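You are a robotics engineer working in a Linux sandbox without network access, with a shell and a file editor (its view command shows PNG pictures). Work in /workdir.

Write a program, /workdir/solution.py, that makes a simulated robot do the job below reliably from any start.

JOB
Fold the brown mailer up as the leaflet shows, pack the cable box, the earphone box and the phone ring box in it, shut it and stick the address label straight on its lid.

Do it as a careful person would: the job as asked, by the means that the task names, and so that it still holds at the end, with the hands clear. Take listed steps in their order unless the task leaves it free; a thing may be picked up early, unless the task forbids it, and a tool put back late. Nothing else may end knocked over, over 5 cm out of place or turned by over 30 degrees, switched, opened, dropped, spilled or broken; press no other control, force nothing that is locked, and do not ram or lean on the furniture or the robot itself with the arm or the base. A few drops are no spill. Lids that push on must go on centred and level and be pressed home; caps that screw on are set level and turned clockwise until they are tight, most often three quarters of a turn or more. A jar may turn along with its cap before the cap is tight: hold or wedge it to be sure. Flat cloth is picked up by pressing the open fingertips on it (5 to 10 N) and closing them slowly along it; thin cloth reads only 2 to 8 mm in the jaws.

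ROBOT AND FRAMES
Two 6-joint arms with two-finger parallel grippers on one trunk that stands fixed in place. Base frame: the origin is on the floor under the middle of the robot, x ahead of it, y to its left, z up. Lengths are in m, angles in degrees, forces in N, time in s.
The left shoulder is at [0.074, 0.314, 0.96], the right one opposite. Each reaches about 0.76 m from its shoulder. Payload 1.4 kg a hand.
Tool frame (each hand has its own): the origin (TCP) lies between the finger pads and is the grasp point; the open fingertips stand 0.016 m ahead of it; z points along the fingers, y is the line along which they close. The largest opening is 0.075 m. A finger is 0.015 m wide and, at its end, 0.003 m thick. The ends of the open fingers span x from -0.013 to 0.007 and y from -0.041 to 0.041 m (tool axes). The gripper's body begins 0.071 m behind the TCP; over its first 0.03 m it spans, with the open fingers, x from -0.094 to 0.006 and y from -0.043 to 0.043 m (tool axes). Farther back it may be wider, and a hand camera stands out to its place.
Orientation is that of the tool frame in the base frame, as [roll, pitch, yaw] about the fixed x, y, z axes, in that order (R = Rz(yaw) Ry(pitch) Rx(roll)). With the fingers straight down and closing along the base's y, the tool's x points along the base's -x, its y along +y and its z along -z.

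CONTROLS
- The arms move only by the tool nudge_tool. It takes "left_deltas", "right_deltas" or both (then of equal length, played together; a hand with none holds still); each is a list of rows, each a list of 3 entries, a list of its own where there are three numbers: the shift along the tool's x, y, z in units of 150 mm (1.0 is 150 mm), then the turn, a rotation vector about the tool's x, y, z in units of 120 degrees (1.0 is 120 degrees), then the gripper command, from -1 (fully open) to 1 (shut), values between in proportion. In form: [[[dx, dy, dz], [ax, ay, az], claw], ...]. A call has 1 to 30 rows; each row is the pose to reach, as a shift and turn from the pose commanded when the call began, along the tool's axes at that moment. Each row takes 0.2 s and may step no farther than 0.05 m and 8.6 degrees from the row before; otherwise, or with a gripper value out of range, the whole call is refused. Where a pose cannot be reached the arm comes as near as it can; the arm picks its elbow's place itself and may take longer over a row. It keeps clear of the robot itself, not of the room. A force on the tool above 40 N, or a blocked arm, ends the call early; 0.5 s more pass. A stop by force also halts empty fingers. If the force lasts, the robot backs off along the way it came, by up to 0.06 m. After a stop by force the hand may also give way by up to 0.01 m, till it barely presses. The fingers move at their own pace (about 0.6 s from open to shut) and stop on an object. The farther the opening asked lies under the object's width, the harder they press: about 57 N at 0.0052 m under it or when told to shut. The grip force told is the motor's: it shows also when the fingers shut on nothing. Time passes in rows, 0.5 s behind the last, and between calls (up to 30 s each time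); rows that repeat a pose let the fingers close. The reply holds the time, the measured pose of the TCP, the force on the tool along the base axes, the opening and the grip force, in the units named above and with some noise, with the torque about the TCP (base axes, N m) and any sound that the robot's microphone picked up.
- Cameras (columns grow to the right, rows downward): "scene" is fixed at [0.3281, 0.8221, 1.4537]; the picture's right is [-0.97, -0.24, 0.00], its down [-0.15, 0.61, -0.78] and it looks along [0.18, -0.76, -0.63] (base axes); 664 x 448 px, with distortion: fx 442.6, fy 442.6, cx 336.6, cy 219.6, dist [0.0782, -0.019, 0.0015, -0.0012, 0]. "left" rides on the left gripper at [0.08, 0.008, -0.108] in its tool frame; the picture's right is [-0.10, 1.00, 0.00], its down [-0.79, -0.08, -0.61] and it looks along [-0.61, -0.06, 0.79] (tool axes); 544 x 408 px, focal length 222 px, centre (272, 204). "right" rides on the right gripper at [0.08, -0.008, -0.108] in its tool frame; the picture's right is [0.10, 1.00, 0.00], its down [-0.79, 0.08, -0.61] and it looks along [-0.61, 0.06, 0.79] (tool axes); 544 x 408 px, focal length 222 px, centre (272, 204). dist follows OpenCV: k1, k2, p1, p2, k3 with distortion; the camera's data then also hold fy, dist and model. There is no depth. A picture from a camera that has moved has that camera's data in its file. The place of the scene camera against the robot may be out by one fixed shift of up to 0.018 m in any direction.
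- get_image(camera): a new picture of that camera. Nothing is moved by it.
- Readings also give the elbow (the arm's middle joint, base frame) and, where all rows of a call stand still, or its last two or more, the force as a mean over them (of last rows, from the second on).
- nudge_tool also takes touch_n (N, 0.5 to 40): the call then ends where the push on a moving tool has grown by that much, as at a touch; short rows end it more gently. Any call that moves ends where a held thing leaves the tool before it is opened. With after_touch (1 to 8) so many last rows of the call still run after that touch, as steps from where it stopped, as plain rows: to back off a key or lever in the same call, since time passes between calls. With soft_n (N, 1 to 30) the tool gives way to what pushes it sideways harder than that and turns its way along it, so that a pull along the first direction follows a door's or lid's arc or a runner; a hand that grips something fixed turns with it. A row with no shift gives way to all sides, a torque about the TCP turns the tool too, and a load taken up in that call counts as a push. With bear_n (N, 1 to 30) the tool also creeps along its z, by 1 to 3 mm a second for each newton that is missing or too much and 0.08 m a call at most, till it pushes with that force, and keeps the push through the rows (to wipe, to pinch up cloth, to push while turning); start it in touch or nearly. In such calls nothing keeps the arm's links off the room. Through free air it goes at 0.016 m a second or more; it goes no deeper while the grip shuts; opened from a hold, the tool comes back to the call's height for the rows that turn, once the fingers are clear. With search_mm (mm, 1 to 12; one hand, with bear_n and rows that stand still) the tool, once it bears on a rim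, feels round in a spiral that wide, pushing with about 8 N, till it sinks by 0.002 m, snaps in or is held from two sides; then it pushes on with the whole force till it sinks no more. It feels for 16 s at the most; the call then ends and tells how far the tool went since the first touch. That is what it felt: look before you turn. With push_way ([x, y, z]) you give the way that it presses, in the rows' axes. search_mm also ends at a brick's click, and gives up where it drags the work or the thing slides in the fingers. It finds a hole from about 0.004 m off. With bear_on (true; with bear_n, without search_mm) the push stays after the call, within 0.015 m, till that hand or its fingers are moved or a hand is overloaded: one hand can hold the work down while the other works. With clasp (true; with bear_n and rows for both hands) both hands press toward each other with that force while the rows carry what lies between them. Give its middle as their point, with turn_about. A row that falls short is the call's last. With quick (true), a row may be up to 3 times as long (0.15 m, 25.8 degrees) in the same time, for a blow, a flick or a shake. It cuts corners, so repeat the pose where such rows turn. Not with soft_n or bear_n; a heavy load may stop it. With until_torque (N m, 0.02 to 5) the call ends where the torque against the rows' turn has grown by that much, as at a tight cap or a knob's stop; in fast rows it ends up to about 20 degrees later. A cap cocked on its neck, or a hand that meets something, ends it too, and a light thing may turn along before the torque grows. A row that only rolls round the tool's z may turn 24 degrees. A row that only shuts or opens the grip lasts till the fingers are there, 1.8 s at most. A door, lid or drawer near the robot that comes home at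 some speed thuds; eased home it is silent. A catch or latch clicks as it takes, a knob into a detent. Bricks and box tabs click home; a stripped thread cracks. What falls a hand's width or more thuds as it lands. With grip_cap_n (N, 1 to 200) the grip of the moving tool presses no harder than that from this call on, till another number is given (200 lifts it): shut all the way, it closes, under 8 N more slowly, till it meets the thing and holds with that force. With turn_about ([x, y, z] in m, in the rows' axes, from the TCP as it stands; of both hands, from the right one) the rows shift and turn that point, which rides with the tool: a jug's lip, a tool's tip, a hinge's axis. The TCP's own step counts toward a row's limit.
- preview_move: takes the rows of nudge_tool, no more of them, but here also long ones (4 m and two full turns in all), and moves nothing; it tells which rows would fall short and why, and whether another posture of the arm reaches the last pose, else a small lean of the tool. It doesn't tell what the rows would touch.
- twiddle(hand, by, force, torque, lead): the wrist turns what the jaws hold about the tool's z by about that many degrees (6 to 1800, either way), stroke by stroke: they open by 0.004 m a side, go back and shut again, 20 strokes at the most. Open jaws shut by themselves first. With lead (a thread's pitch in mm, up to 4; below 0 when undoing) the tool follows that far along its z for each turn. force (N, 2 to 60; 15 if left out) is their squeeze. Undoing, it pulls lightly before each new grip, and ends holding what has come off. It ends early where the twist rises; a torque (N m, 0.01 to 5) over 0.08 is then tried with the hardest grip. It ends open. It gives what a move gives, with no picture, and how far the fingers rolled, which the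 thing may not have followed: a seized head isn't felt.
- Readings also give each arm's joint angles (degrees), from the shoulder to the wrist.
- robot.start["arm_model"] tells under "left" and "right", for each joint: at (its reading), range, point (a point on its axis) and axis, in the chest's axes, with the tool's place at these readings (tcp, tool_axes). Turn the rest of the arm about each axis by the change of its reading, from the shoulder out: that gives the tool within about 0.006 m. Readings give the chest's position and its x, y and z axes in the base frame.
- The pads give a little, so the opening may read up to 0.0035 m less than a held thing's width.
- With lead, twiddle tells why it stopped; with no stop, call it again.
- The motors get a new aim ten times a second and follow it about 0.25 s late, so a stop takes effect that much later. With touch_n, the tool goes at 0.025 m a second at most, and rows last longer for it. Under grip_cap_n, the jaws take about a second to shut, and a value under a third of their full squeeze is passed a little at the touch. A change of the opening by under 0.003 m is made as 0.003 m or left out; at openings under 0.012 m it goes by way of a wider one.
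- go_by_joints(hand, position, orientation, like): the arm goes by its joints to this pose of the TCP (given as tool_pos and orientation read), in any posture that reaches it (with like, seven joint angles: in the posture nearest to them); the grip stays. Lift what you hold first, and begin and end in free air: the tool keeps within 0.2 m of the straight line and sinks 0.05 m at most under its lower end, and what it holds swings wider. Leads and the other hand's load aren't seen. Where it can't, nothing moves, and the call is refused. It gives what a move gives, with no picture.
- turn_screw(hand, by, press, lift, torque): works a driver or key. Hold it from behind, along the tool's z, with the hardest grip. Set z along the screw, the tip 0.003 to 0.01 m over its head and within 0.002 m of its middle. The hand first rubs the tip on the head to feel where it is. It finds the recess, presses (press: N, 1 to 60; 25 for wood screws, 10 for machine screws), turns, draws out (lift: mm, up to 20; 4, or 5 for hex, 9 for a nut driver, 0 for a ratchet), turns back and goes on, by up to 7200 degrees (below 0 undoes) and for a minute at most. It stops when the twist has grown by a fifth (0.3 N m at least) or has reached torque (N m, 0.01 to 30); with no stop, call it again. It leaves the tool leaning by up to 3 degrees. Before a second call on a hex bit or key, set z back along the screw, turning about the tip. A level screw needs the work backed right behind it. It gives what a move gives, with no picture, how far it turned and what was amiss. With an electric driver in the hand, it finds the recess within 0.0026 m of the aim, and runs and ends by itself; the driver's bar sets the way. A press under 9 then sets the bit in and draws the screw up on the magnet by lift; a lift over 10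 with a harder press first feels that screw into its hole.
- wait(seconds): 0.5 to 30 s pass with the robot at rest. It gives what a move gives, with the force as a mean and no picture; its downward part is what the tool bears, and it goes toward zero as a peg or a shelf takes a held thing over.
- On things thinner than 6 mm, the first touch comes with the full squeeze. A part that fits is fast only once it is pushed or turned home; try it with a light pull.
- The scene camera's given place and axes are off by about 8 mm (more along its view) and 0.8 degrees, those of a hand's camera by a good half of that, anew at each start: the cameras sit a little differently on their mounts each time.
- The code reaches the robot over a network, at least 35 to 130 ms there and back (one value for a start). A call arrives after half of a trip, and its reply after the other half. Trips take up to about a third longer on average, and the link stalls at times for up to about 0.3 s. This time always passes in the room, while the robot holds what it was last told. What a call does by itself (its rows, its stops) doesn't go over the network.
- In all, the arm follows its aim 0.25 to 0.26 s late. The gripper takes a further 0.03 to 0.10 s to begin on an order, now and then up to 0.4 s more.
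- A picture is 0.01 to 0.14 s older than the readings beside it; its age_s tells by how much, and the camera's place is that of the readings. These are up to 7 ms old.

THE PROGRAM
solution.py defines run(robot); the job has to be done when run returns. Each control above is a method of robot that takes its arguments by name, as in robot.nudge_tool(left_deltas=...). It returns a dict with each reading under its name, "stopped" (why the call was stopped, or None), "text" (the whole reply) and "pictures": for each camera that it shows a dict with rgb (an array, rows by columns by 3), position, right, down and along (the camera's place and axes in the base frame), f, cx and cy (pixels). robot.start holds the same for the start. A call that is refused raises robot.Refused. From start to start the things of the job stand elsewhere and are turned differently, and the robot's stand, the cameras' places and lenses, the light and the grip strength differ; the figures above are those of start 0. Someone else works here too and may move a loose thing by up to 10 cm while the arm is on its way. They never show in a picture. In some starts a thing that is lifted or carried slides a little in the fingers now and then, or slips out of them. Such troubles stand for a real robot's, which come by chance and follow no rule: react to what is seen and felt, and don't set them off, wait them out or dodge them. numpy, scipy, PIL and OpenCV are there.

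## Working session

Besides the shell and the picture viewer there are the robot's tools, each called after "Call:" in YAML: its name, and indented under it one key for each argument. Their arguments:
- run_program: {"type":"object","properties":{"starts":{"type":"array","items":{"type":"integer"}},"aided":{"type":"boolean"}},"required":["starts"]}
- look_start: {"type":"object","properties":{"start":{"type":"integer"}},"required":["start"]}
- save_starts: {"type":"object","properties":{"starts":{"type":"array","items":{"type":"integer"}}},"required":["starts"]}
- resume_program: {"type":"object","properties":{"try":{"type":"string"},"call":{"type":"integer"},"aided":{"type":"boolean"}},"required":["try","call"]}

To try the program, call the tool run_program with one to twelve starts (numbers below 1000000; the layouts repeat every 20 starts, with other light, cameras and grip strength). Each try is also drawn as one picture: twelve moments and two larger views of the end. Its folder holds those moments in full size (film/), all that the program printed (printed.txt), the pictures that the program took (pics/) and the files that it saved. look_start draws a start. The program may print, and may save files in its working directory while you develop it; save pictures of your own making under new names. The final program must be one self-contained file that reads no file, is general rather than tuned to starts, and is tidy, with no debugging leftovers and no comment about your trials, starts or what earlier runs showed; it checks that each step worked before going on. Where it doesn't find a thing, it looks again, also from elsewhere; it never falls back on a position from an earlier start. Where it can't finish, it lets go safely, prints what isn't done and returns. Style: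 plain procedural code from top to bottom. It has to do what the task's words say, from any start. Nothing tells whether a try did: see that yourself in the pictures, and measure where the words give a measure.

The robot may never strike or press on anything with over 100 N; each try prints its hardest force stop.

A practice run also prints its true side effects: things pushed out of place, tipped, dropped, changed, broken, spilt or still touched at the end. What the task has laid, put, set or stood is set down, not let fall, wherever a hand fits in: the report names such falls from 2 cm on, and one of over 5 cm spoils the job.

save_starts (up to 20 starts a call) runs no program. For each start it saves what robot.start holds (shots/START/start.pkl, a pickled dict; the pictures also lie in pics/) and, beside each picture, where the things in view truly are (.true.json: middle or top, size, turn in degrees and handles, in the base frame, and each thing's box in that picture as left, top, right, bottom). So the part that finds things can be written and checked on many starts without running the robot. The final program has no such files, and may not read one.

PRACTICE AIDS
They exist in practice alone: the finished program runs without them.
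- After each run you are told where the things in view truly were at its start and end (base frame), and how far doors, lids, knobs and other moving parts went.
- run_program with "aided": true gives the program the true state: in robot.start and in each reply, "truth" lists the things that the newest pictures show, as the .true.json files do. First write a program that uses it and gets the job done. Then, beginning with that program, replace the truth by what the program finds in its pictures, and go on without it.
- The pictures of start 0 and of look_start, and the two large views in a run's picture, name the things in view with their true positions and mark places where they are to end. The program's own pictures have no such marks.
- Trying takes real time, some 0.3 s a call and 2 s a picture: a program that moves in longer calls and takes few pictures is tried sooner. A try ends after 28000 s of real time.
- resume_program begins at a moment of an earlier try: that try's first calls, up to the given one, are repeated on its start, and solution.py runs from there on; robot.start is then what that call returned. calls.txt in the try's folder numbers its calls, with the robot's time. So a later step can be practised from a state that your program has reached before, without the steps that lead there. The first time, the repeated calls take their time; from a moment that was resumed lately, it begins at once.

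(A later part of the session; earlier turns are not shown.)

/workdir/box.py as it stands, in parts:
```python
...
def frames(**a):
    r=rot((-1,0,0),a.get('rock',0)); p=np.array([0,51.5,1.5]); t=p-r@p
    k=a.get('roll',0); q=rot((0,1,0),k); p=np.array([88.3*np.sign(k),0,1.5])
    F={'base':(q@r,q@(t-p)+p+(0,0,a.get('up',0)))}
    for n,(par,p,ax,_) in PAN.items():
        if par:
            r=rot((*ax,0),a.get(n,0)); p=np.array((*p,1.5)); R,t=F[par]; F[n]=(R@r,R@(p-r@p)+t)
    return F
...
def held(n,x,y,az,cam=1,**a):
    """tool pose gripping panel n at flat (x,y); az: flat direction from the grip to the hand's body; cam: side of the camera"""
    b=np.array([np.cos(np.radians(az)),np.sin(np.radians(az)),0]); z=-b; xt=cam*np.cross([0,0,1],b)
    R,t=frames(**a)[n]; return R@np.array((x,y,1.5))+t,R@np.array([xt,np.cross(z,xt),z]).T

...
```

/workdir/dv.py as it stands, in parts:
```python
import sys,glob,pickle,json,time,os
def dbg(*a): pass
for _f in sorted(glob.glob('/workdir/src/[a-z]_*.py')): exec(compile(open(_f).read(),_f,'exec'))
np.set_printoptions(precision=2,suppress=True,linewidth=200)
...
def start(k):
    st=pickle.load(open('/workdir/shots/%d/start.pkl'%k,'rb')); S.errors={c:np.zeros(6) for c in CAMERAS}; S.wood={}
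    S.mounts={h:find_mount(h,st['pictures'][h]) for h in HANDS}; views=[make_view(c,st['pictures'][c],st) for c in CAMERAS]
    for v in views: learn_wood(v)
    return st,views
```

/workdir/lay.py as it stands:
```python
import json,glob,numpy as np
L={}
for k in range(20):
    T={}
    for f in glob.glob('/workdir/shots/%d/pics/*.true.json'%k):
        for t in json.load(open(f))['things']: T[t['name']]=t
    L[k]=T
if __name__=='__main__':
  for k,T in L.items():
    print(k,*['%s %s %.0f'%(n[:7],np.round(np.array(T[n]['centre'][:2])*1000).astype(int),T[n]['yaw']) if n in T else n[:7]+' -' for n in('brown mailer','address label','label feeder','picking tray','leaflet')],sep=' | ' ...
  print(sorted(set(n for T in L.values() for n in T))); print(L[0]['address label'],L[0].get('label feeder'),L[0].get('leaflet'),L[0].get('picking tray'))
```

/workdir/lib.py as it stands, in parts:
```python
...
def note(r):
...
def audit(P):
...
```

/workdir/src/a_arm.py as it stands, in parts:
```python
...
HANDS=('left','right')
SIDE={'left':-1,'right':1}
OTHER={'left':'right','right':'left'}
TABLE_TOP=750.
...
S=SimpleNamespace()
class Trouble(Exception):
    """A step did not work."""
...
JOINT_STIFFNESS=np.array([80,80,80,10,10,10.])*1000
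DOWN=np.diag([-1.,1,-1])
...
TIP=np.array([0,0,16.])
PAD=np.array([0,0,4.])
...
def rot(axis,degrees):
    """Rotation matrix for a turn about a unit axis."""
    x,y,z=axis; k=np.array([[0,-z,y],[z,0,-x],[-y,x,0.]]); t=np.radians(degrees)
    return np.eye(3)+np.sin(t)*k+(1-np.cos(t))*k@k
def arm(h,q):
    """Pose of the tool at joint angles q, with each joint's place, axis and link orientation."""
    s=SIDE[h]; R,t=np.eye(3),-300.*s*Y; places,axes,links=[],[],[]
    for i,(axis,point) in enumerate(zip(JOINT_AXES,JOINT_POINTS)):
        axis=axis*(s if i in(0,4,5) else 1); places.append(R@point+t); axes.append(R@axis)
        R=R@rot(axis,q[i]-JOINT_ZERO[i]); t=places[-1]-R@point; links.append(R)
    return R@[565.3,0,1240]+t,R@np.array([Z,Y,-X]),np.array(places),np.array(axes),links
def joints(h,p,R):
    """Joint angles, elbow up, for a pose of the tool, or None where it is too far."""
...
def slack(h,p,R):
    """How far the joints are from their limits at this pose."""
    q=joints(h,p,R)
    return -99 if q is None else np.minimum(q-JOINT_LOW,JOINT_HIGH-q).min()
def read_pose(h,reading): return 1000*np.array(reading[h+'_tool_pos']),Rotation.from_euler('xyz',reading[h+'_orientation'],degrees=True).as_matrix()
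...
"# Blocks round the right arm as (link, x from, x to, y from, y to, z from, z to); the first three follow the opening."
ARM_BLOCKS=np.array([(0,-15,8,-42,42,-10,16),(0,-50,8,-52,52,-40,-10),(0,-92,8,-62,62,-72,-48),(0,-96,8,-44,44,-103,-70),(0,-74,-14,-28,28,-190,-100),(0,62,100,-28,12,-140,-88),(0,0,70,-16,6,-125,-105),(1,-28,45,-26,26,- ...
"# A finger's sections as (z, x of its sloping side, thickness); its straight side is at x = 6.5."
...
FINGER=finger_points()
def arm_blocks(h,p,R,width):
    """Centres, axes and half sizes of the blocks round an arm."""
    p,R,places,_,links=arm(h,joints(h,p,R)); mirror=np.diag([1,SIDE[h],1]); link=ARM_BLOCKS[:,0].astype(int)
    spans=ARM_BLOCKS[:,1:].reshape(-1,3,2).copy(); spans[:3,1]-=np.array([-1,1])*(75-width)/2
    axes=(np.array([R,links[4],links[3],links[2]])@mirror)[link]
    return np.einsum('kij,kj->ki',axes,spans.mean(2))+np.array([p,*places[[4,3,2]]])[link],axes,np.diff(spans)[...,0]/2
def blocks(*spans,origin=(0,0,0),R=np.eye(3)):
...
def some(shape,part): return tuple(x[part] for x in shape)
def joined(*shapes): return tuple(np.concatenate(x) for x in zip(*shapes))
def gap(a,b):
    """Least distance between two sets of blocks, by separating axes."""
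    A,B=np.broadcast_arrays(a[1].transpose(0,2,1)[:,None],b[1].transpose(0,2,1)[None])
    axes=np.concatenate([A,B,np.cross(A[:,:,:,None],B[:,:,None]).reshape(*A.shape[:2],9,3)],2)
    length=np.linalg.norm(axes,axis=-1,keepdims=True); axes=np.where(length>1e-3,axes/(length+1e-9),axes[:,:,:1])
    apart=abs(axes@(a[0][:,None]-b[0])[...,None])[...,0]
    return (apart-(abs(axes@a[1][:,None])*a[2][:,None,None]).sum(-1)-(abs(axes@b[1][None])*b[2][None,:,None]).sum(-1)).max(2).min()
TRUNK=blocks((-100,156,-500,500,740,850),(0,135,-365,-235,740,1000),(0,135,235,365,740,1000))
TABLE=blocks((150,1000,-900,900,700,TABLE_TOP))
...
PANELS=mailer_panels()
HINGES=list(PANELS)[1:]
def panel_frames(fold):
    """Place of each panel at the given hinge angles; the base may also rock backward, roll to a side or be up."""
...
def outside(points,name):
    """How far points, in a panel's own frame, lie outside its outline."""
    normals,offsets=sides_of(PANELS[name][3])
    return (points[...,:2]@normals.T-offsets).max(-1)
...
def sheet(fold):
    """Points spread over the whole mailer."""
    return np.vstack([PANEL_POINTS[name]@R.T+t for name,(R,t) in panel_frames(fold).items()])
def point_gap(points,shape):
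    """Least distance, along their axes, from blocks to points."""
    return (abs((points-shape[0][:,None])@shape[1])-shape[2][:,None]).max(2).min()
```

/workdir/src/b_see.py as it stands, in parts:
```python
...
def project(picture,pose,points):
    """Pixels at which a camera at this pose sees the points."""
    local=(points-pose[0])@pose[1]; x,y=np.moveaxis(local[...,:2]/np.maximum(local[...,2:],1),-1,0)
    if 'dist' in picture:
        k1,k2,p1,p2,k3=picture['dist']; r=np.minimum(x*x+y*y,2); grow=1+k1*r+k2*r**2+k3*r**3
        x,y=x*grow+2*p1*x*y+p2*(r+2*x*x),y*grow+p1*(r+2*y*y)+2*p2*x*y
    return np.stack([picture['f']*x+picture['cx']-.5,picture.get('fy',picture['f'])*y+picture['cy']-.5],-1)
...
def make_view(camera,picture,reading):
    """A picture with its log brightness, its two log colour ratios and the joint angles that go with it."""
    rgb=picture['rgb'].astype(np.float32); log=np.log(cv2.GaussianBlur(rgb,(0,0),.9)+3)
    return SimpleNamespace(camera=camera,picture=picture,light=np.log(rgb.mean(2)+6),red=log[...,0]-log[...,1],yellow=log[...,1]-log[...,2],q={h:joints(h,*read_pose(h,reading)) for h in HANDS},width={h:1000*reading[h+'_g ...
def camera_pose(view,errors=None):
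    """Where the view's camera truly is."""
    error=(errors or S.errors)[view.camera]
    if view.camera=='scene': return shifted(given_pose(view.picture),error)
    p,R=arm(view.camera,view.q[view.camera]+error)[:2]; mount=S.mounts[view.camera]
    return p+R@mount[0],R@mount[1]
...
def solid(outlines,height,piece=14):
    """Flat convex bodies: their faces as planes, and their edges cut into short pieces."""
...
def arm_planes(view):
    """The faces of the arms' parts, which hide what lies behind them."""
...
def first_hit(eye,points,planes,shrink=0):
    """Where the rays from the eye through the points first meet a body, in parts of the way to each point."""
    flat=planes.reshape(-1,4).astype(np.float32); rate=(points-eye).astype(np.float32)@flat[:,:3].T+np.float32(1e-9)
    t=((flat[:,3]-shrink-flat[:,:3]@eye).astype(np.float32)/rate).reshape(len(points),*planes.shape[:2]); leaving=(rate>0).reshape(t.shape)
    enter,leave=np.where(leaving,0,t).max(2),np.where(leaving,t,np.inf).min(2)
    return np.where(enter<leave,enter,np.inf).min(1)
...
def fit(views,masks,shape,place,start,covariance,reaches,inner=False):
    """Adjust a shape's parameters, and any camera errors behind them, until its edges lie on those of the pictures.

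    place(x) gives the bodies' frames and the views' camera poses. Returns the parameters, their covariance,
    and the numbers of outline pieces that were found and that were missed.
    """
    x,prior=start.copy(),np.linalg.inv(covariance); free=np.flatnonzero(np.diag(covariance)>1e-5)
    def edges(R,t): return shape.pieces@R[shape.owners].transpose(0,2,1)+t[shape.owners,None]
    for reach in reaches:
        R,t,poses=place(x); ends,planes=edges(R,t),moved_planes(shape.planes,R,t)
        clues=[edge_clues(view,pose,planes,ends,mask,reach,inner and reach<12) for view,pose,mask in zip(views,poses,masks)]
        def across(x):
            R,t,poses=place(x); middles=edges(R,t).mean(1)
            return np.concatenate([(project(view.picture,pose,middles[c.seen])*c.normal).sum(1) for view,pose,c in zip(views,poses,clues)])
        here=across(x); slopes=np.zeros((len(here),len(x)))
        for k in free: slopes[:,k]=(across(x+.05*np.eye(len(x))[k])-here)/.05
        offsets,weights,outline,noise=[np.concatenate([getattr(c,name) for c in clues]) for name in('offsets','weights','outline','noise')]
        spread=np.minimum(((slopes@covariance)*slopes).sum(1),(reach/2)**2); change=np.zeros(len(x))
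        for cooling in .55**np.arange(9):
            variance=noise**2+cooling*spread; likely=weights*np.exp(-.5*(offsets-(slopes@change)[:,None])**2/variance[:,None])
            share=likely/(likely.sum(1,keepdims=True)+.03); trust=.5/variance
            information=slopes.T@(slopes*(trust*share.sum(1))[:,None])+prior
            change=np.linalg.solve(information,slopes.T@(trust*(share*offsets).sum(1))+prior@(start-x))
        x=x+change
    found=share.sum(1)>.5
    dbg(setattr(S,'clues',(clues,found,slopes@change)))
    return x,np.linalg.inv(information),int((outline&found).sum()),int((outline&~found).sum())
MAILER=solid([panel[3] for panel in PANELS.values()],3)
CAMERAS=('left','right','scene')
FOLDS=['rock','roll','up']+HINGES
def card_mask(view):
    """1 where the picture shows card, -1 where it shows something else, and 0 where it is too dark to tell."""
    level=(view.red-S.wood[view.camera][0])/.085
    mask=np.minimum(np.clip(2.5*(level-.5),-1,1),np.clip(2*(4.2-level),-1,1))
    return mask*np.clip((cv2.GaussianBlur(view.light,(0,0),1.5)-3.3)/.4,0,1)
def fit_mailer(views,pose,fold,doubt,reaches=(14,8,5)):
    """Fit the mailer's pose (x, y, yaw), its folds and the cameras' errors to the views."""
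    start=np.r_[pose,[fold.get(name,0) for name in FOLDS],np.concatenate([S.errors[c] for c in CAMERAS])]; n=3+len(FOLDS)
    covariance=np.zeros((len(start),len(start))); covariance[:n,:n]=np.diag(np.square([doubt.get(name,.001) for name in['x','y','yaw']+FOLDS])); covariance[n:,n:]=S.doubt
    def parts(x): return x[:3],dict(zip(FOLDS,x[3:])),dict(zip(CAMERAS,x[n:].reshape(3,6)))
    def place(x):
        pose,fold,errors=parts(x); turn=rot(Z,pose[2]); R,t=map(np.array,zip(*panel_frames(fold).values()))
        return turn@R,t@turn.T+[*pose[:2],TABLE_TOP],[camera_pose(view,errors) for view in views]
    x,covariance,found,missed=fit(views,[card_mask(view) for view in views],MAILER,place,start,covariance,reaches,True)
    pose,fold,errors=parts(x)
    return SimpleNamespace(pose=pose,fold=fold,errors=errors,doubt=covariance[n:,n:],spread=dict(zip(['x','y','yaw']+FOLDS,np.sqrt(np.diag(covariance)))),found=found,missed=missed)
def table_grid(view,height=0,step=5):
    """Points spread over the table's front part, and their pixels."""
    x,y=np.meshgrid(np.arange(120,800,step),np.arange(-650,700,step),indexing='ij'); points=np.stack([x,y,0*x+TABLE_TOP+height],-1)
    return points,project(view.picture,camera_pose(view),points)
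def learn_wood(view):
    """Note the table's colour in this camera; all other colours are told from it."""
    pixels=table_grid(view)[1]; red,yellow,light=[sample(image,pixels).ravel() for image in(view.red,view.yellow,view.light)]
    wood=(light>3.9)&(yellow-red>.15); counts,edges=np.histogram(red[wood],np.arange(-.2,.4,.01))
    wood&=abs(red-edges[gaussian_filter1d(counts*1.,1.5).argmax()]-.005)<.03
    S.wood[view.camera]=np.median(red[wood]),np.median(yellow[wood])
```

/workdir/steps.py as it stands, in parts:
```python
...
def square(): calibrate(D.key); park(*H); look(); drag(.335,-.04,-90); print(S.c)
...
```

```bash
cd /workdir/src && python3 - <<'E'
s=open('a_arm.py').read()
s=s.replace("(3,0,280,-38,40,25,95)],float)","(3,0,280,-38,40,25,95),(4,-40,40,-42,42,0,300)],float)")
s=s.replace("np.array([R,links[4],links[3],links[2]])","np.array([R,*links[4:0:-1]])").replace("np.array([p,*places[[4,3,2]]])","np.array([p,*places[4:0:-1]])")
open('a_arm.py','w').write(s)
s=open('b_see.py').read()
s=s.replace("""    place(x) gives the bodies' frames and the views' camera poses. Returns the parameters, their covariance,
    and the numbers of outline pieces that were found and that were missed.
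""","""    place(x) gives the bodies' frames and the views' camera poses. The result also counts the pieces of outline
    that were found and missed, and weighs the evidence of all edges.
""")
s=s.replace("""    return x,np.linalg.inv(information),int((outline&found).sum()),int((outline&~found).sum())
""","""    evidence=(np.log((likely.sum(1)+.03)/.1)*np.where(outline,1,.5)).sum()-(x-start)@prior@(x-start)
    return SimpleNamespace(x=x,covariance=np.linalg.inv(information),found=(outline&found).sum(),missed=(outline&~found).sum(),evidence=evidence)
""")
a=s.index("MAILER=solid"); b=s.index("def table_grid")
s=s[:a]+'''CAMERAS=('left','right','scene')
"# How far each camera error may stray between two looks; the joints have some play."
PLAY=np.diag(np.r_[[.25]*12,[.3]*3,[.02]*3]**2)
def fit_thing(views,mask_of,shape,frames,start,doubt,reaches=(14,8,5),inner=False):
    """Fit a thing's parameters together with the cameras' errors; frames(parameters) places its bodies."""
    n=len(start); covariance=np.zeros((n+18,n+18)); covariance[:n,:n]=np.diag(np.square(doubt)); covariance[n:,n:]=S.doubt+PLAY
    def errors(x): return dict(zip(CAMERAS,x[n:].reshape(3,6)))
    def place(x): return *frames(x[:n]),[camera_pose(view,errors(x)) for view in views]
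    result=fit(views,[mask_of(view) for view in views],shape,place,np.r_[start,S.usual],covariance,reaches,inner)
    result.errors,result.doubt,result.x=errors(result.x),result.covariance[n:,n:],result.x[:n]
    result.good=result.found>=6 and result.missed<.3*result.found
    return result
def adopt(result):
    """Work with the camera errors of this fit from now on, and let them correct the usual ones."""
    S.errors=result.errors; gain=S.doubt@np.linalg.inv(S.doubt+PLAY)
    S.usual=S.usual+gain@(np.concatenate([S.errors[c] for c in CAMERAS])-S.usual)
    S.doubt=S.doubt-gain@(S.doubt+PLAY-result.doubt)@gain.T+.03*PLAY
def unhidden(view,mask):
    """The mask, with 0 wherever an arm is in the way."""
    eye,R=camera_pose(view); picture=view.picture; v,u=np.mgrid[4:mask.shape[0]:8,4:mask.shape[1]:8]
    rays=np.c_[(u.ravel()-picture['cx'])/picture['f'],(v.ravel()-picture['cy'])/picture['f'],np.ones(u.size)]@R.T
    free=np.isinf(first_hit(eye,eye+rays,arm_planes(view))).reshape(u.shape)
    return np.pad(mask*cv2.resize(free*1.,mask.shape[::-1]),1)
def search(views,parts,xs,ys,yaws):
    """The pose (x, y, yaw) on the table at which a pattern of (mask, points, weight) parts is seen best."""
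    places=np.array([(x,y,TABLE_TOP) for x in xs for y in ys]); scores=np.zeros((len(yaws),len(places)))
    for view in views:
        pose=camera_pose(view)
        for mask_of,points,weight in parts:
            mask=unhidden(view,cv2.GaussianBlur(mask_of(view),(0,0),1.5))
            for k,yaw in enumerate(yaws):
                pixels=project(view.picture,pose,places[:,None]+points@rot(Z,yaw).T)+1.5
                u,v=np.moveaxis(np.clip(pixels,0,np.array(mask.shape[::-1])-1).astype(int),-1,0); scores[k]+=weight*mask[v,u].mean(1)
    k,i=np.unravel_index(scores.argmax(),scores.shape)
    return np.r_[places[i,:2],yaws[k]]
def around(middle,span,step): return middle+np.arange(-span,span+.1,step)
def patch(length,width,height,n=4):
    """Points over a level rectangle."""
    return np.array([(x*length,y*width,height) for x in np.linspace(-.42,.42,n) for y in np.linspace(-.42,.42,n)])
def border(length,width,height,n=5):
    """Points along the sides of a level rectangle."""
    return np.array([(x*length,y*width,height) for t in np.linspace(-.4,.4,n) for k in(-.5,.5) for x,y in((t,k),(k,t))])
def block_shape(length,width,height): return solid([[(x*length/2,y*width/2) for x,y in((-1,-1),(1,-1),(1,1),(-1,1))]],height,10)
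def standing(x):
    """The frame of a thing at x, y, yaw and height."""
    return rot(Z,x[2])[None],np.array([[x[0],x[1],TABLE_TOP+x[3]]])
"## Colours"
'''+s[b:]+'''def tint(view): return view.red-S.wood[view.camera][0],view.yellow-S.wood[view.camera][1],cv2.GaussianBlur(view.light,(0,0),.8)
def all_of(*tests): return np.clip(np.minimum.reduce(tests),-1,1)
def card_mask(view):
    """1 where the picture shows card, -1 where it shows something else, and 0 where it is too dark to tell."""
    red,_,light=tint(view)
    return all_of((red-.0425)/.034,(.36-red)/.04)*np.clip((light-3.3)/.4,0,1)
def blue_mask(view):
    red,yellow,_=tint(view)
    return all_of((-.76-red-yellow)/.12)
def orange_mask(view):
    red,yellow,_=tint(view)
    return all_of((red-.22)/.08,(yellow-.6*red+.3)/.1)
def white_mask(view):
    red,yellow,light=tint(view)
    return all_of((-.17-yellow)/.05,np.maximum(np.minimum((red+yellow+.46)/.04,(light-3.95)/.15),(light-4.75)/.15),(red+yellow+.6)/.05)
def label_mask(view):
    _,yellow,light=tint(view)
    return all_of((-.15-yellow)/.06,(cv2.morphologyEx(light,cv2.MORPH_CLOSE,np.ones((3,3)))-4.45)/.2)
def slate_mask(view):
    """The dark, bluish grey of the tray and the feeder."""
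    red,yellow,light=tint(view)
    return all_of((-.38-red-yellow)/.06,(4.6-light)/.2)
def paper_mask(view):
    red,yellow,light=tint(view)
    return all_of((red+yellow+.35)/.03,np.maximum((-.1-yellow)/.05,(red-.04)/.03),(light-4.2)/.2)
'''
open('b_see.py','w').write(s)
E
cat > c_move.py <<'E'
"## Moving"
def call(name,**arguments):
    try: reply=getattr(S.robot,name)(**arguments)
    except S.robot.Refused as error: raise Trouble('%s was refused: %s'%(name,error))
    if 'left_tool_pos' in reply: S.reading=reply
    S.clicked=S.clicked or 'click' in str(reply.get('heard'))
    dbg(note(name,reply))
    return reply
def rest(seconds):
    if not S.rehearsal: call('wait',seconds=seconds)
def require(condition,complaint):
    if not(condition or S.rehearsal): raise Trouble(complaint)
def work_at(x,y,yaw): S.place=np.array([x,y,yaw],float)
def work_frame(): return np.r_[S.place[:2],TABLE_TOP],rot(Z,S.place[2])
def hand(heading=0,pitch=0,lean=0):
    """Orientation of a hand that points down and closes along X, then pitched to point back, leant and turned."""
    return rot(Z,90+heading)@rot(X,lean)@rot(Y,-pitch)@DOWN
def fingertip(side,width): return TIP+side*width/2*Y
def levers(h,p,R,tip):
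    """Joint angles at a pose in the work frame, and how the point tip shifts and turns with each joint."""
    origin,frame=work_frame(); point=origin+frame@p; q=joints(h,point-frame@R@tip,frame@R)
    if q is None: raise Trouble('the %s hand cannot reach its place'%h)
    places,axes=arm(h,q)[2:4]
    return q,np.cross(axes,point-places)@frame,axes@frame
def aim(h,p,R,width=None,tip=TIP,force=(0,0,0),moment=(0,0,0)):
    """The command that brings the hand's point tip to p and makes its soft joints push with a force and a moment (N mm)."""
    q,shifts,turns=levers(h,np.array(p,float),R,tip); give=np.degrees((shifts@force+turns@moment)/JOINT_STIFFNESS)
    return SimpleNamespace(command=arm(h,q-S.errors[h]+give)[:2],pose=arm(h,q)[:2],width=width)
def compliance(h,p,R,tip):
    shifts=levers(h,p,R,tip)[1]
    return shifts.T/JOINT_STIFFNESS@shifts
def true_pose(h): return S.aims[h].pose if S.rehearsal else arm(h,joints(h,*read_pose(h,S.reading))+S.errors[h])[:2]
def where(h,tip=TIP):
    """Place of a point of the hand, and the hand's orientation, in the work frame."""
    (p,R),(origin,frame)=true_pose(h),work_frame()
    return (p+R@tip-origin)@frame,frame.T@R
def opening(h): return 1000*S.reading[h+'_gripper_width']
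def stand_still(h):
    """Take the hand's measured pose as its command, as the robot does after a stop."""
    pose=read_pose(h,S.reading); S.aims[h]=SimpleNamespace(command=pose,pose=pose,width=S.aims[h].width if h in S.aims else opening(h))
def between(a,b,t):
    turn=Rotation.from_matrix(a[1].T@b[1]).as_rotvec()
    return a[0]+t*(b[0]-a[0]),a[1]@Rotation.from_rotvec(t*turn).as_matrix()
def angle_between(A,B): return np.degrees(np.arccos(np.clip((np.trace(A.T@B)-1)/2,-1,1)))
def rows_along(last,aims,step):
    """Aims in steps short enough for one row each."""
    rows=[]
    for goal in aims:
        (p0,R0),(p1,R1)=last.command,goal.command; n=int(max(np.linalg.norm(p1-p0)/step,angle_between(R0,R1)/7.5))+1
        width=last.width if goal.width is None else goal.width
        rows+=[SimpleNamespace(command=between(last.command,goal.command,k/n),pose=between(last.pose,goal.pose,k/n),width=width) for k in range(1,n+1)]
        last=rows[-1]
    return rows
def room(h,goal,width,others=(),folds=()):
    """Margins (mm) of an aim: to the joint limits, the trunk, the table, the things on it, other blocks and the mailer."""
    margins=[3*min(slack(h,*goal.command),slack(h,*goal.pose))]
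    if margins[0]<0: return margins
    commanded,true=arm_blocks(h,*goal.command,width),arm_blocks(h,*goal.pose,width); body=some(true,slice(2,None)); origin,frame=work_frame()
    margins+=[gap(some(commanded,slice(9)),TRUNK),2*gap(body,TABLE),gap(true,joined(*S.obstacles.values()))]
    return margins+[gap(commanded,other) for other in others]+[2*point_gap(sheet(S.fold|fold)@frame.T+origin,body) for fold in folds]
def best(options,margins):
    """The option whose least margin is the largest."""
    def score(option):
        try: found=margins(option)
        except Trouble: return -999
        return min(found)+.02*np.minimum(found,40).sum()
    return max(options,key=score)
def delta(start,row):
    (p0,R0),(p,R)=start.command,row.command
    return [((p-p0)@R0/150).tolist(),(Rotation.from_matrix(R0.T@R).as_rotvec(degrees=True)/120).tolist(),float(np.clip(1-row.width/37.5,-1,1))]
def move(paths,step=30,**options):
    """Take one or both hands through their aims."""
    rows={h:rows_along(S.aims[h],aims,step) for h,aims in paths.items()}; restarts=0
    dbg(audit(rows,step))
    while any(rows.values()) and not S.rehearsal:
        n=min(30,max(map(len,rows.values())))
        for h in rows:
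            rows[h]+=[(rows[h] or[S.aims[h]])[-1]]*(n-len(rows[h]))
            n=next((k for k in range(1,n) if angle_between(S.aims[h].command[1],rows[h][k].command[1])>115),n)
        deltas={h+'_deltas':[delta(S.aims[h],row) for row in rows[h][:n]] for h in rows}
        require('fall short' not in call('preview_move',**deltas)['text'],'a move is out of reach')
        reply=call('nudge_tool',**deltas,**options); stopped=reply['stopped']
        for h in rows: S.aims[h]=rows[h][n-1]
        if stopped or 'out of reach' in reply['text']:
            for h in rows: stand_still(h)
            restarts+=1; require('left the tool' in str(stopped) and restarts<6,'a move was stopped: %s'%stopped)
            done=re.search(r'row (\d+)',stopped); n=min(n,int(done.group(1))) if done else n
            rows={h:rows_along(S.aims[h],rows[h][n-1:],step+1) for h in rows}
        else: rows={h:rows[h][n:] for h in rows}
    if S.rehearsal: S.aims|={h:rows[h][-1] for h in rows}
def go(h,*aims,**options): move({h:aims},**options)
def settle(h,p,R,width=None,tip=TIP):
    """Bring the hand to a place in spite of its joints' friction; returns what had to be added to the aim."""
    trim=np.zeros(3)
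    for last in(False,False,True):
        go(h,aim(h,p+trim,R,width,tip),step=12); miss=p-where(h,tip)[0]
        if last or np.linalg.norm(miss)<2: return trim
        trim=trim+.8*miss
def in_base(h,p,R,width=None):
    origin,frame=work_frame()
    return aim(h,(p-origin)@frame,frame.T@R,width)
def park(*hands,width=None): move({h:[in_base(h,(270,-330*SIDE[h],984),rot(Z,30*SIDE[h])@DOWN,width)] for h in hands},step=45)
"## Looking"
MAILER=solid([panel[3] for panel in PANELS.values()],3)
FOLDS=['rock','roll','up']+HINGES
def pictures(*cameras):
    views=[make_view(camera,call('get_image',camera=camera)['pictures'][camera],S.reading) for camera in cameras]
    dbg(keep(views))
    return views
def mailer_frames(x):
    turn=rot(Z,x[2]); R,t=map(np.array,zip(*panel_frames(dict(zip(FOLDS,x[3:]))).values()))
    return turn@R,t@turn.T+[*x[:2],TABLE_TOP]
def fit_mailer(views,place,fold,moved=(),shift=6,reaches=(14,8,5)):
    """Fit the mailer from a guess; the hinges that were just moved are the least sure."""
    doubt=[shift,shift,shift/2]+[9 if name in moved else 2.5 if name in HINGES else .6 for name in FOLDS]
    return fit_thing(views,card_mask,MAILER,mailer_frames,np.r_[place,[fold.get(name,0) for name in FOLDS]],doubt,reaches,True)
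def search_mailer(views,fold,xs,ys,yaws):
    points=sheet(fold)
    return search(views,[(card_mask,points[::len(points)//110],1)],xs,ys,yaws)
def look(cameras=CAMERAS,expected=None,*others):
    """Measure the mailer's place and folds, which are expected to be as given, or else as in one of the others."""
    expected=expected or{}
    if S.rehearsal:
        S.fold=S.fold|expected
        return
    views=pictures(*cameras); folds=[S.fold|expected|other for other in({},*others)]
    def likeliest(guesses,*loose):
        results=[fit_mailer(views,place,fold,expected,*loose) for place,fold in guesses]
        return max(results,key=lambda result:result.evidence+8*(result is results[0]))
    result=likeliest([(S.place,fold) for fold in folds])
    if not result.good:
        views+=pictures(*[camera for camera in CAMERAS if camera not in cameras]); x,y,yaw=S.place
        guesses=[(search_mailer(views,fold,around(x,120,12),around(y,120,12),around(yaw,42,7)),fold) for fold in folds]
        result=likeliest([(S.place,folds[0])]+guesses,12,(24,14,8,5))
    dbg(judge(result,views))
    require(result.good,'the mailer was not seen clearly')
    adopt(result); work_at(*result.x[:3]); S.fold=dict(zip(FOLDS,result.x[3:]))|{'roll':0,'up':0}
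    if S.fold['rock']<8: S.fold['rock']=0
    for h in S.grips: note_grip(h,S.grips[h][0])
"## Touching and holding the mailer"
def frames_at(fold): return panel_frames(S.fold|fold)
def on(name,x,y,z=1.5,fold={}):
    """A point of a panel, given as it lies in the flat mailer."""
    R,t=frames_at(fold)[name]
    return R@(x,y,z)+t
def touch(h,name,spot,fold,R,push,width=0,tip=TIP,away=0,drag=0,face=1):
    """The aim that lays a finger against a panel's outside (or inside, face -1) at the given folds, and pushes."""
    axes,origin=frames_at(fold)[name]; out=-face*axes[:,2]; p=axes@(*spot,0)+origin+np.arange(50)[:,None]*out
    fingers=np.vstack([(FINGER+width/2*Y)*[1,k,1] for k in(-1,1) if k*tip[1]>=0]); local=(p[:,None]+(fingers-tip)@R.T-origin)@axes
    free=np.argmin(((face*(local[...,2]-1.5)>-1.5)&(outside(local,name)<0)).any(1))
    return aim(h,p[free]+away*out,R,width,tip,drag-push*out)
def pin(h,spots,push,pull,path,folds,twist=0,high=90,headings=(0,45,90)):
    """Press the card to the table at a spot (x, y, opening) that is clear of the other hand's path and of the folds to come."""
    s=SIDE[h]; others=[arm_blocks(OTHER[h],*goal.command,0) for goal in path if slack(OTHER[h],*goal.command)>-20]; force=(*pull,-push)
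    options=[(np.array([x,y,3.]),hand(heading*s,pitch),width) for x,y,width in spots for heading in headings for pitch in(5,10,15,25,35)]
    p,R,width=best(options,lambda o:room(h,aim(h,o[0],o[1],force=force),o[2],others,folds))
    go(h,aim(h,p+high*Z-50*R[:,2]*[1,1,0],R,width),aim(h,p+12*Z,R),step=40); go(h,aim(h,p,R,force=-3*Z),step=4)
    go(h,aim(h,where(h)[0],R,force=force,moment=twist*Z),step=12)
def unpin(h):
    p,R=where(h); go(h,aim(h,p+3*Z,R),aim(h,p+80*Z-50*R[:,2]*[1,1,0],R),step=25)
def note_grip(h,name):
    """Remember how the hand sits on the panel that it holds."""
    (p,R),(axes,origin)=where(h,PAD),frames_at({})[name]; S.grips[h]=name,(p-origin)@axes,axes.T@R
def holding(h,fold={},force=(0,0,0),moment=(0,0,0)):
    """The aim that keeps the hand's hold on its panel at the given folds."""
    name,p,R=S.grips[h]; axes,origin=frames_at(fold)[name]
    return aim(h,axes@p+origin,axes@R,None,PAD,force,moment)
def wall_grip(h,width,back=0,fold={}):
    """The aim at which a hand takes the front wall near its own end."""
    s=SIDE[h]; z=rot(Z,38*s)@Y; x=-s*np.cross(Z,z); R=frames_at(fold)['front'][0]@np.array([x,np.cross(z,x),z]).T
    return aim(h,on('front',50*s,-96,1.5,fold)-back*R[:,2],R,width,PAD)
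def take_wall(h):
    if h in S.grips: return
    go(h,wall_grip(h,50,75),step=25); look((h,'scene')); go(h,wall_grip(h,50,60),wall_grip(h,50),step=25); go(h,*[wall_grip(h,0)]*3)
    require(1.2<opening(h)<5,'the front wall is not between the fingers')
    axes,origin=frames_at({})['front']; p,R=wall_grip(h,0).pose; base,frame=work_frame()
    S.grips[h]='front',((p+R@PAD-base)@frame-origin)@axes,(frame@axes).T@R
def free_wall(h):
    if h in S.grips:
        del S.grips[h]; p,R=where(h); go(h,*[aim(h,p,R,40)]*2,aim(h,p-75*R[:,2],R),step=20)
E
cd /workdir && python3 - <<'E'
s=open('dv.py').read()
s=s.replace("def dbg(*a): pass","def dbg(*a): pass\ndef audit(*a): pass")
open('dv.py','w').write(s)
E
python3 -c "
from dv import *
import box,steps
for h in HANDS:
    s=SIDE[h]; p,R=box.held('fw',50*s,-96,-90+38*s,s,fw=70)
    S.fold={'front':70}; work_at(385,0,-90); S.errors={h:np.zeros(6)}; a=wall_grip(h,0); o,f=work_frame(); print(p,(a.pose[0]+a.pose[1]@PAD-o)@f,abs(f.T@a.pose[1]-R).max())
"
```

```text
[-50.    -66.72   43.316] [-50.    -66.72   43.316] 3.3306690738754696e-16
[ 50.    -66.72   43.316] [ 50.    -66.72   43.316] 3.3306690738754696e-16
```

```bash
cd /workdir; ls; wc -l src/* steps.py lib.py dv.py; cat src/a_arm.py
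```

```text
__pycache__
bound.pkl
box.py
c1.py
c2.py
c3.py
c4.py
c5.py
cal.py
cal_10.json
cal_7.json
d1.py
d2.py
d3.py
d4.py
d5.py
d6.py
dev.py
dr.sh
dry.py
ds.py
dv.py
e1.py
e2.py
e3.py
e4.py
e5.py
e6.py
err.pkl
f1.py
f2.py
f3.py
f4.py
f5.py
f6.py
f7.py
fit0.py
geo.py
geo0.py
k1.py
kin.py
last.py
lay.py
lib.py
m10.pkl
mont.py
pics
rect.py
runs
shots
solution.py
solution_dev.py
sph.npy
src
st
start0
steps.py
steps_old.py
t1.py
t2.py
t3.pkl
t3.py
t4.pkl
t4.py
t5.pkl
t5.py
t6.py
t7.py
t8.py
tex.npy
v
  139 src/a_arm.py
  211 src/b_see.py
  180 src/c_move.py
  267 steps.py
  185 lib.py
   42 dv.py
 1024 total
"""Fold the brown mailer, pack three boxes in it, shut it and stick the address label on its lid.

Lengths are in mm, angles in degrees and forces in N. Hand poses are given in a work frame that stands on
the table under the thing in hand. For the mailer its X points right and its Y to the back wall.
"""
import itertools
import re
from types import SimpleNamespace
import cv2
import numpy as np
from scipy.ndimage import gaussian_filter1d, map_coordinates
from scipy.optimize import least_squares
from scipy.spatial.transform import Rotation
X,Y,Z=np.eye(3)
HANDS=('left','right')
SIDE={'left':-1,'right':1}
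OTHER={'left':'right','right':'left'}
TABLE_TOP=750.
"# Everything that is known about the robot and the scene."
S=SimpleNamespace()
class Trouble(Exception):
    """A step did not work."""
"## Arms"
JOINT_AXES=np.array([Z,Y,Y,Y,-Z,X])
JOINT_POINTS=np.array([(60,0,919),(80,0,960),(80,0,1224),(325,0,1284),(399,0,1284),(434,0,1284.)])
JOINT_ZERO=np.array([0,0,90,0,90,0.])
JOINT_LOW=np.array([-148,-88,2,-88,2,-118.])
JOINT_HIGH=np.array([173,118,175,88,178,118.])
"# N mm per radian."
JOINT_STIFFNESS=np.array([80,80,80,10,10,10.])*1000
DOWN=np.diag([-1.,1,-1])
"# Points of the hand: between the fingertips and between the pads."
TIP=np.array([0,0,16.])
PAD=np.array([0,0,4.])
def unit(v): return v/(np.linalg.norm(v,axis=-1,keepdims=True)+1e-12)
def rot(axis,degrees):
    """Rotation matrix for a turn about a unit axis."""
    x,y,z=axis; k=np.array([[0,-z,y],[z,0,-x],[-y,x,0.]]); t=np.radians(degrees)
    return np.eye(3)+np.sin(t)*k+(1-np.cos(t))*k@k
def arm(h,q):
    """Pose of the tool at joint angles q, with each joint's place, axis and link orientation."""
    s=SIDE[h]; R,t=np.eye(3),-300.*s*Y; places,axes,links=[],[],[]
    for i,(axis,point) in enumerate(zip(JOINT_AXES,JOINT_POINTS)):
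        axis=axis*(s if i in(0,4,5) else 1); places.append(R@point+t); axes.append(R@axis)
        R=R@rot(axis,q[i]-JOINT_ZERO[i]); t=places[-1]-R@point; links.append(R)
    return R@[565.3,0,1240]+t,R@np.array([Z,Y,-X]),np.array(places),np.array(axes),links
def joints(h,p,R):
    """Joint angles, elbow up, for a pose of the tool, or None where it is too far."""
    s=SIDE[h]; z=R[:,2]; wrist=p-44*R[:,0]-166.3*z-[60,-300*s,960]
    turn=np.arctan2(wrist[1],wrist[0]); out=np.array([np.cos(turn),np.sin(turn),0]); across=np.array([-out[1],out[0],0])
    link=unit(z-across*(z@across)); wrist=wrist-74*link; r,height=wrist@out-20,wrist[2]
    upper,fore,far=264,np.hypot(245,60),np.hypot(r,height)
    if far>=upper+fore: return None
    q2=np.pi/2-np.arctan2(height,r)-np.arccos(np.clip((upper**2+far**2-fore**2)/(2*upper*far),-1,1))
    slope=np.arctan2(60,245)-np.arctan2(height-upper*np.cos(q2),r-upper*np.sin(q2))
    q4=(np.arctan2(-link[2],link@out)-slope+np.pi)%(2*np.pi)-np.pi
    x=np.cross(across,link); q6=s*np.arctan2(R[:,0]@np.cross(z,x),R[:,0]@x)
    return np.degrees([s*turn,q2,slope-q2+np.pi/2,q4,np.pi/2-s*np.arcsin(np.clip(z@across,-1,1)),q6])
def slack(h,p,R):
    """How far the joints are from their limits at this pose."""
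    q=joints(h,p,R)
    return -99 if q is None else np.minimum(q-JOINT_LOW,JOINT_HIGH-q).min()
def read_pose(h,reading): return 1000*np.array(reading[h+'_tool_pos']),Rotation.from_euler('xyz',reading[h+'_orientation'],degrees=True).as_matrix()
"## Shapes"
"# Blocks round the right arm as (link, x from, x to, y from, y to, z from, z to); the first three follow the opening."
ARM_BLOCKS=np.array([(0,-15,8,-42,42,-10,16),(0,-50,8,-52,52,-40,-10),(0,-92,8,-62,62,-72,-48),(0,-96,8,-44,44,-103,-70),(0,-74,-14,-28,28,-190,-100),(0,62,100,-28,12,-140,-88),(0,0,70,-16,6,-125,-105),(1,-28,45,-26,26,-26,26),(2,-25,103,-28,28,-25,88),(3,0,280,-38,40,25,95),(4,-40,40,-42,42,0,300)],float)
"# A finger's sections as (z, x of its sloping side, thickness); its straight side is at x = 6.5."
FINGER_SECTIONS=np.array([(-70,-80,24),(-53,-62,22),(-43,-53,18.5),(-33,-44,14.5),(-24,-36,10.5),(-15.5,-29,7),(-8,-23,5.2),(-1,-16.8,4.3),(5,-11.4,3.6),(10,-6.9,3.3),(13,-1.5,3.2),(16,1,3.2)])
def finger_points():
    """Points spread over the finger on the side of +y, with the jaws shut."""
    points=[]
    for z in np.arange(16,-70,-2.5):
        x0,thick=[np.interp(z,FINGER_SECTIONS[:,0],c) for c in FINGER_SECTIONS.T[1:]]
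        for x in np.linspace(x0,6.5,int((6.5-x0)/4)+2): points+=[(x,0,z),(x,thick*(.35+.65*(x-x0)/(6.5-x0)),z)]
    return np.array(points)
FINGER=finger_points()
def arm_blocks(h,p,R,width):
    """Centres, axes and half sizes of the blocks round an arm."""
    p,R,places,_,links=arm(h,joints(h,p,R)); mirror=np.diag([1,SIDE[h],1]); link=ARM_BLOCKS[:,0].astype(int)
    spans=ARM_BLOCKS[:,1:].reshape(-1,3,2).copy(); spans[:3,1]-=np.array([-1,1])*(75-width)/2
    axes=(np.array([R,*links[4:0:-1]])@mirror)[link]
    return np.einsum('kij,kj->ki',axes,spans.mean(2))+np.array([p,*places[4:0:-1]])[link],axes,np.diff(spans)[...,0]/2
def blocks(*spans,origin=(0,0,0),R=np.eye(3)):
    """Blocks from their spans along the axes of a frame."""
    spans=np.array(spans,float).reshape(-1,3,2)
    return spans.mean(2)@R.T+origin,np.tile(R,(len(spans),1,1)),np.diff(spans)[...,0]/2
def some(shape,part): return tuple(x[part] for x in shape)
def joined(*shapes): return tuple(np.concatenate(x) for x in zip(*shapes))
def gap(a,b):
    """Least distance between two sets of blocks, by separating axes."""
    A,B=np.broadcast_arrays(a[1].transpose(0,2,1)[:,None],b[1].transpose(0,2,1)[None])
    axes=np.concatenate([A,B,np.cross(A[:,:,:,None],B[:,:,None]).reshape(*A.shape[:2],9,3)],2)
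    length=np.linalg.norm(axes,axis=-1,keepdims=True); axes=np.where(length>1e-3,axes/(length+1e-9),axes[:,:,:1])
    apart=abs(axes@(a[0][:,None]-b[0])[...,None])[...,0]
    return (apart-(abs(axes@a[1][:,None])*a[2][:,None,None]).sum(-1)-(abs(axes@b[1][None])*b[2][None,:,None]).sum(-1)).max(2).min()
TRUNK=blocks((-100,156,-500,500,740,850),(0,135,-365,-235,740,1000),(0,135,235,365,740,1000))
TABLE=blocks((150,1000,-900,900,700,TABLE_TOP))
def mailer_panels():
    """Each panel of the flat mailer: its parent, a point on its hinge, the way it folds up, and its outline."""
    def mirrored(*half): return [*half,*[(-x,y) for x,y in half[::-1]]]
    panels={'base':(None,None,None,mirrored((88.3,-51.5),(88.3,51.5))),'front':('base',(0,-51.5),-X,mirrored((85,-51.5),(85,-109.5))),'back':('base',(0,51.5),X,mirrored((85,51.5),(85,109.3))),'lid':('back',(0,109.3),X,mirrored((77,109.3),(77,209))),'flap':('lid',(0,209),X,mirrored((73.3,209),(72,243),(66,256),(52,261.5)))}
    ear=[(85,108),(105.6,106),(131.3,91.8),(132.5,60.5),(128,54.5),(85,54.5)]
    wing=[(76.8,203),(126,186.6),(126.5,154.5),(112,135),(99,120.5),(86,113),(76.8,111.5)]
    for h,s in SIDE.items():
        for name,parent,hinge,outline in (('back ear','back',85,ear),('front ear','front',85,[(x,-y) for x,y in ear]),('outer','base',88.3,[(88.3,-53.2),(146.4,-53.2),(146.4,53.2),(88.3,53.2)]),('top',h+' outer',146.4,[(146.4,-49),(153.1,-49),(153.1,49),(146.4,49)]),('inner',h+' top',153.1,[(153.1,-49),(208.6,-46.6),(208.6,46.6),(153.1,49)]),('wing','lid',76.8,wing)):
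            panels[h+' '+name]=(parent,(hinge*s,0),-s*Y,[(x*s,y) for x,y in outline])
    return panels
PANELS=mailer_panels()
HINGES=list(PANELS)[1:]
def panel_frames(fold):
    """Place of each panel at the given hinge angles; the base may also rock backward, roll to a side or be up."""
    rock,roll=rot(-X,fold.get('rock',0)),rot(Y,fold.get('roll',0))
    back,side=np.array([0,51.5,1.5]),np.array([88.3*np.sign(fold.get('roll',0)),0,1.5])
    frames={'base':(roll@rock,roll@(back-rock@back-side)+side+fold.get('up',0)*Z)}
    for name in HINGES:
        parent,point,axis,_=PANELS[name]; turn,point=rot(axis,fold.get(name,0)),np.array([*point,1.5]); R,t=frames[parent]
        frames[name]=(R@turn,R@(point-turn@point)+t)
    return frames
def sides_of(outline):
    """Outward normals and offsets of a convex outline's sides."""
    corners=np.array(outline,float); normals=unit((np.roll(corners,-1,0)-corners)[:,::-1]*[1,-1])
    normals*=np.sign(((corners-corners.mean(0))*normals).sum(1))[:,None]
    return normals,(corners*normals).sum(1)
def outside(points,name):
    """How far points, in a panel's own frame, lie outside its outline."""
    normals,offsets=sides_of(PANELS[name][3])
    return (points[...,:2]@normals.T-offsets).max(-1)
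def panel_points(name):
    corners=np.array(PANELS[name][3])
    grid=np.stack(np.meshgrid(*[np.linspace(a,b,int((b-a)/14)+2) for a,b in zip(corners.min(0),corners.max(0))]),-1).reshape(-1,2)
    points=np.vstack([grid[outside(grid,name)<.1],corners,(corners+np.roll(corners,1,0))/2])
    return np.c_[points,np.full(len(points),1.5)]
PANEL_POINTS={name:panel_points(name) for name in PANELS}
def sheet(fold):
    """Points spread over the whole mailer."""
    return np.vstack([PANEL_POINTS[name]@R.T+t for name,(R,t) in panel_frames(fold).items()])
def point_gap(points,shape):
    """Least distance, along their axes, from blocks to points."""
    return (abs((points-shape[0][:,None])@shape[1])-shape[2][:,None]).max(2).min()
```

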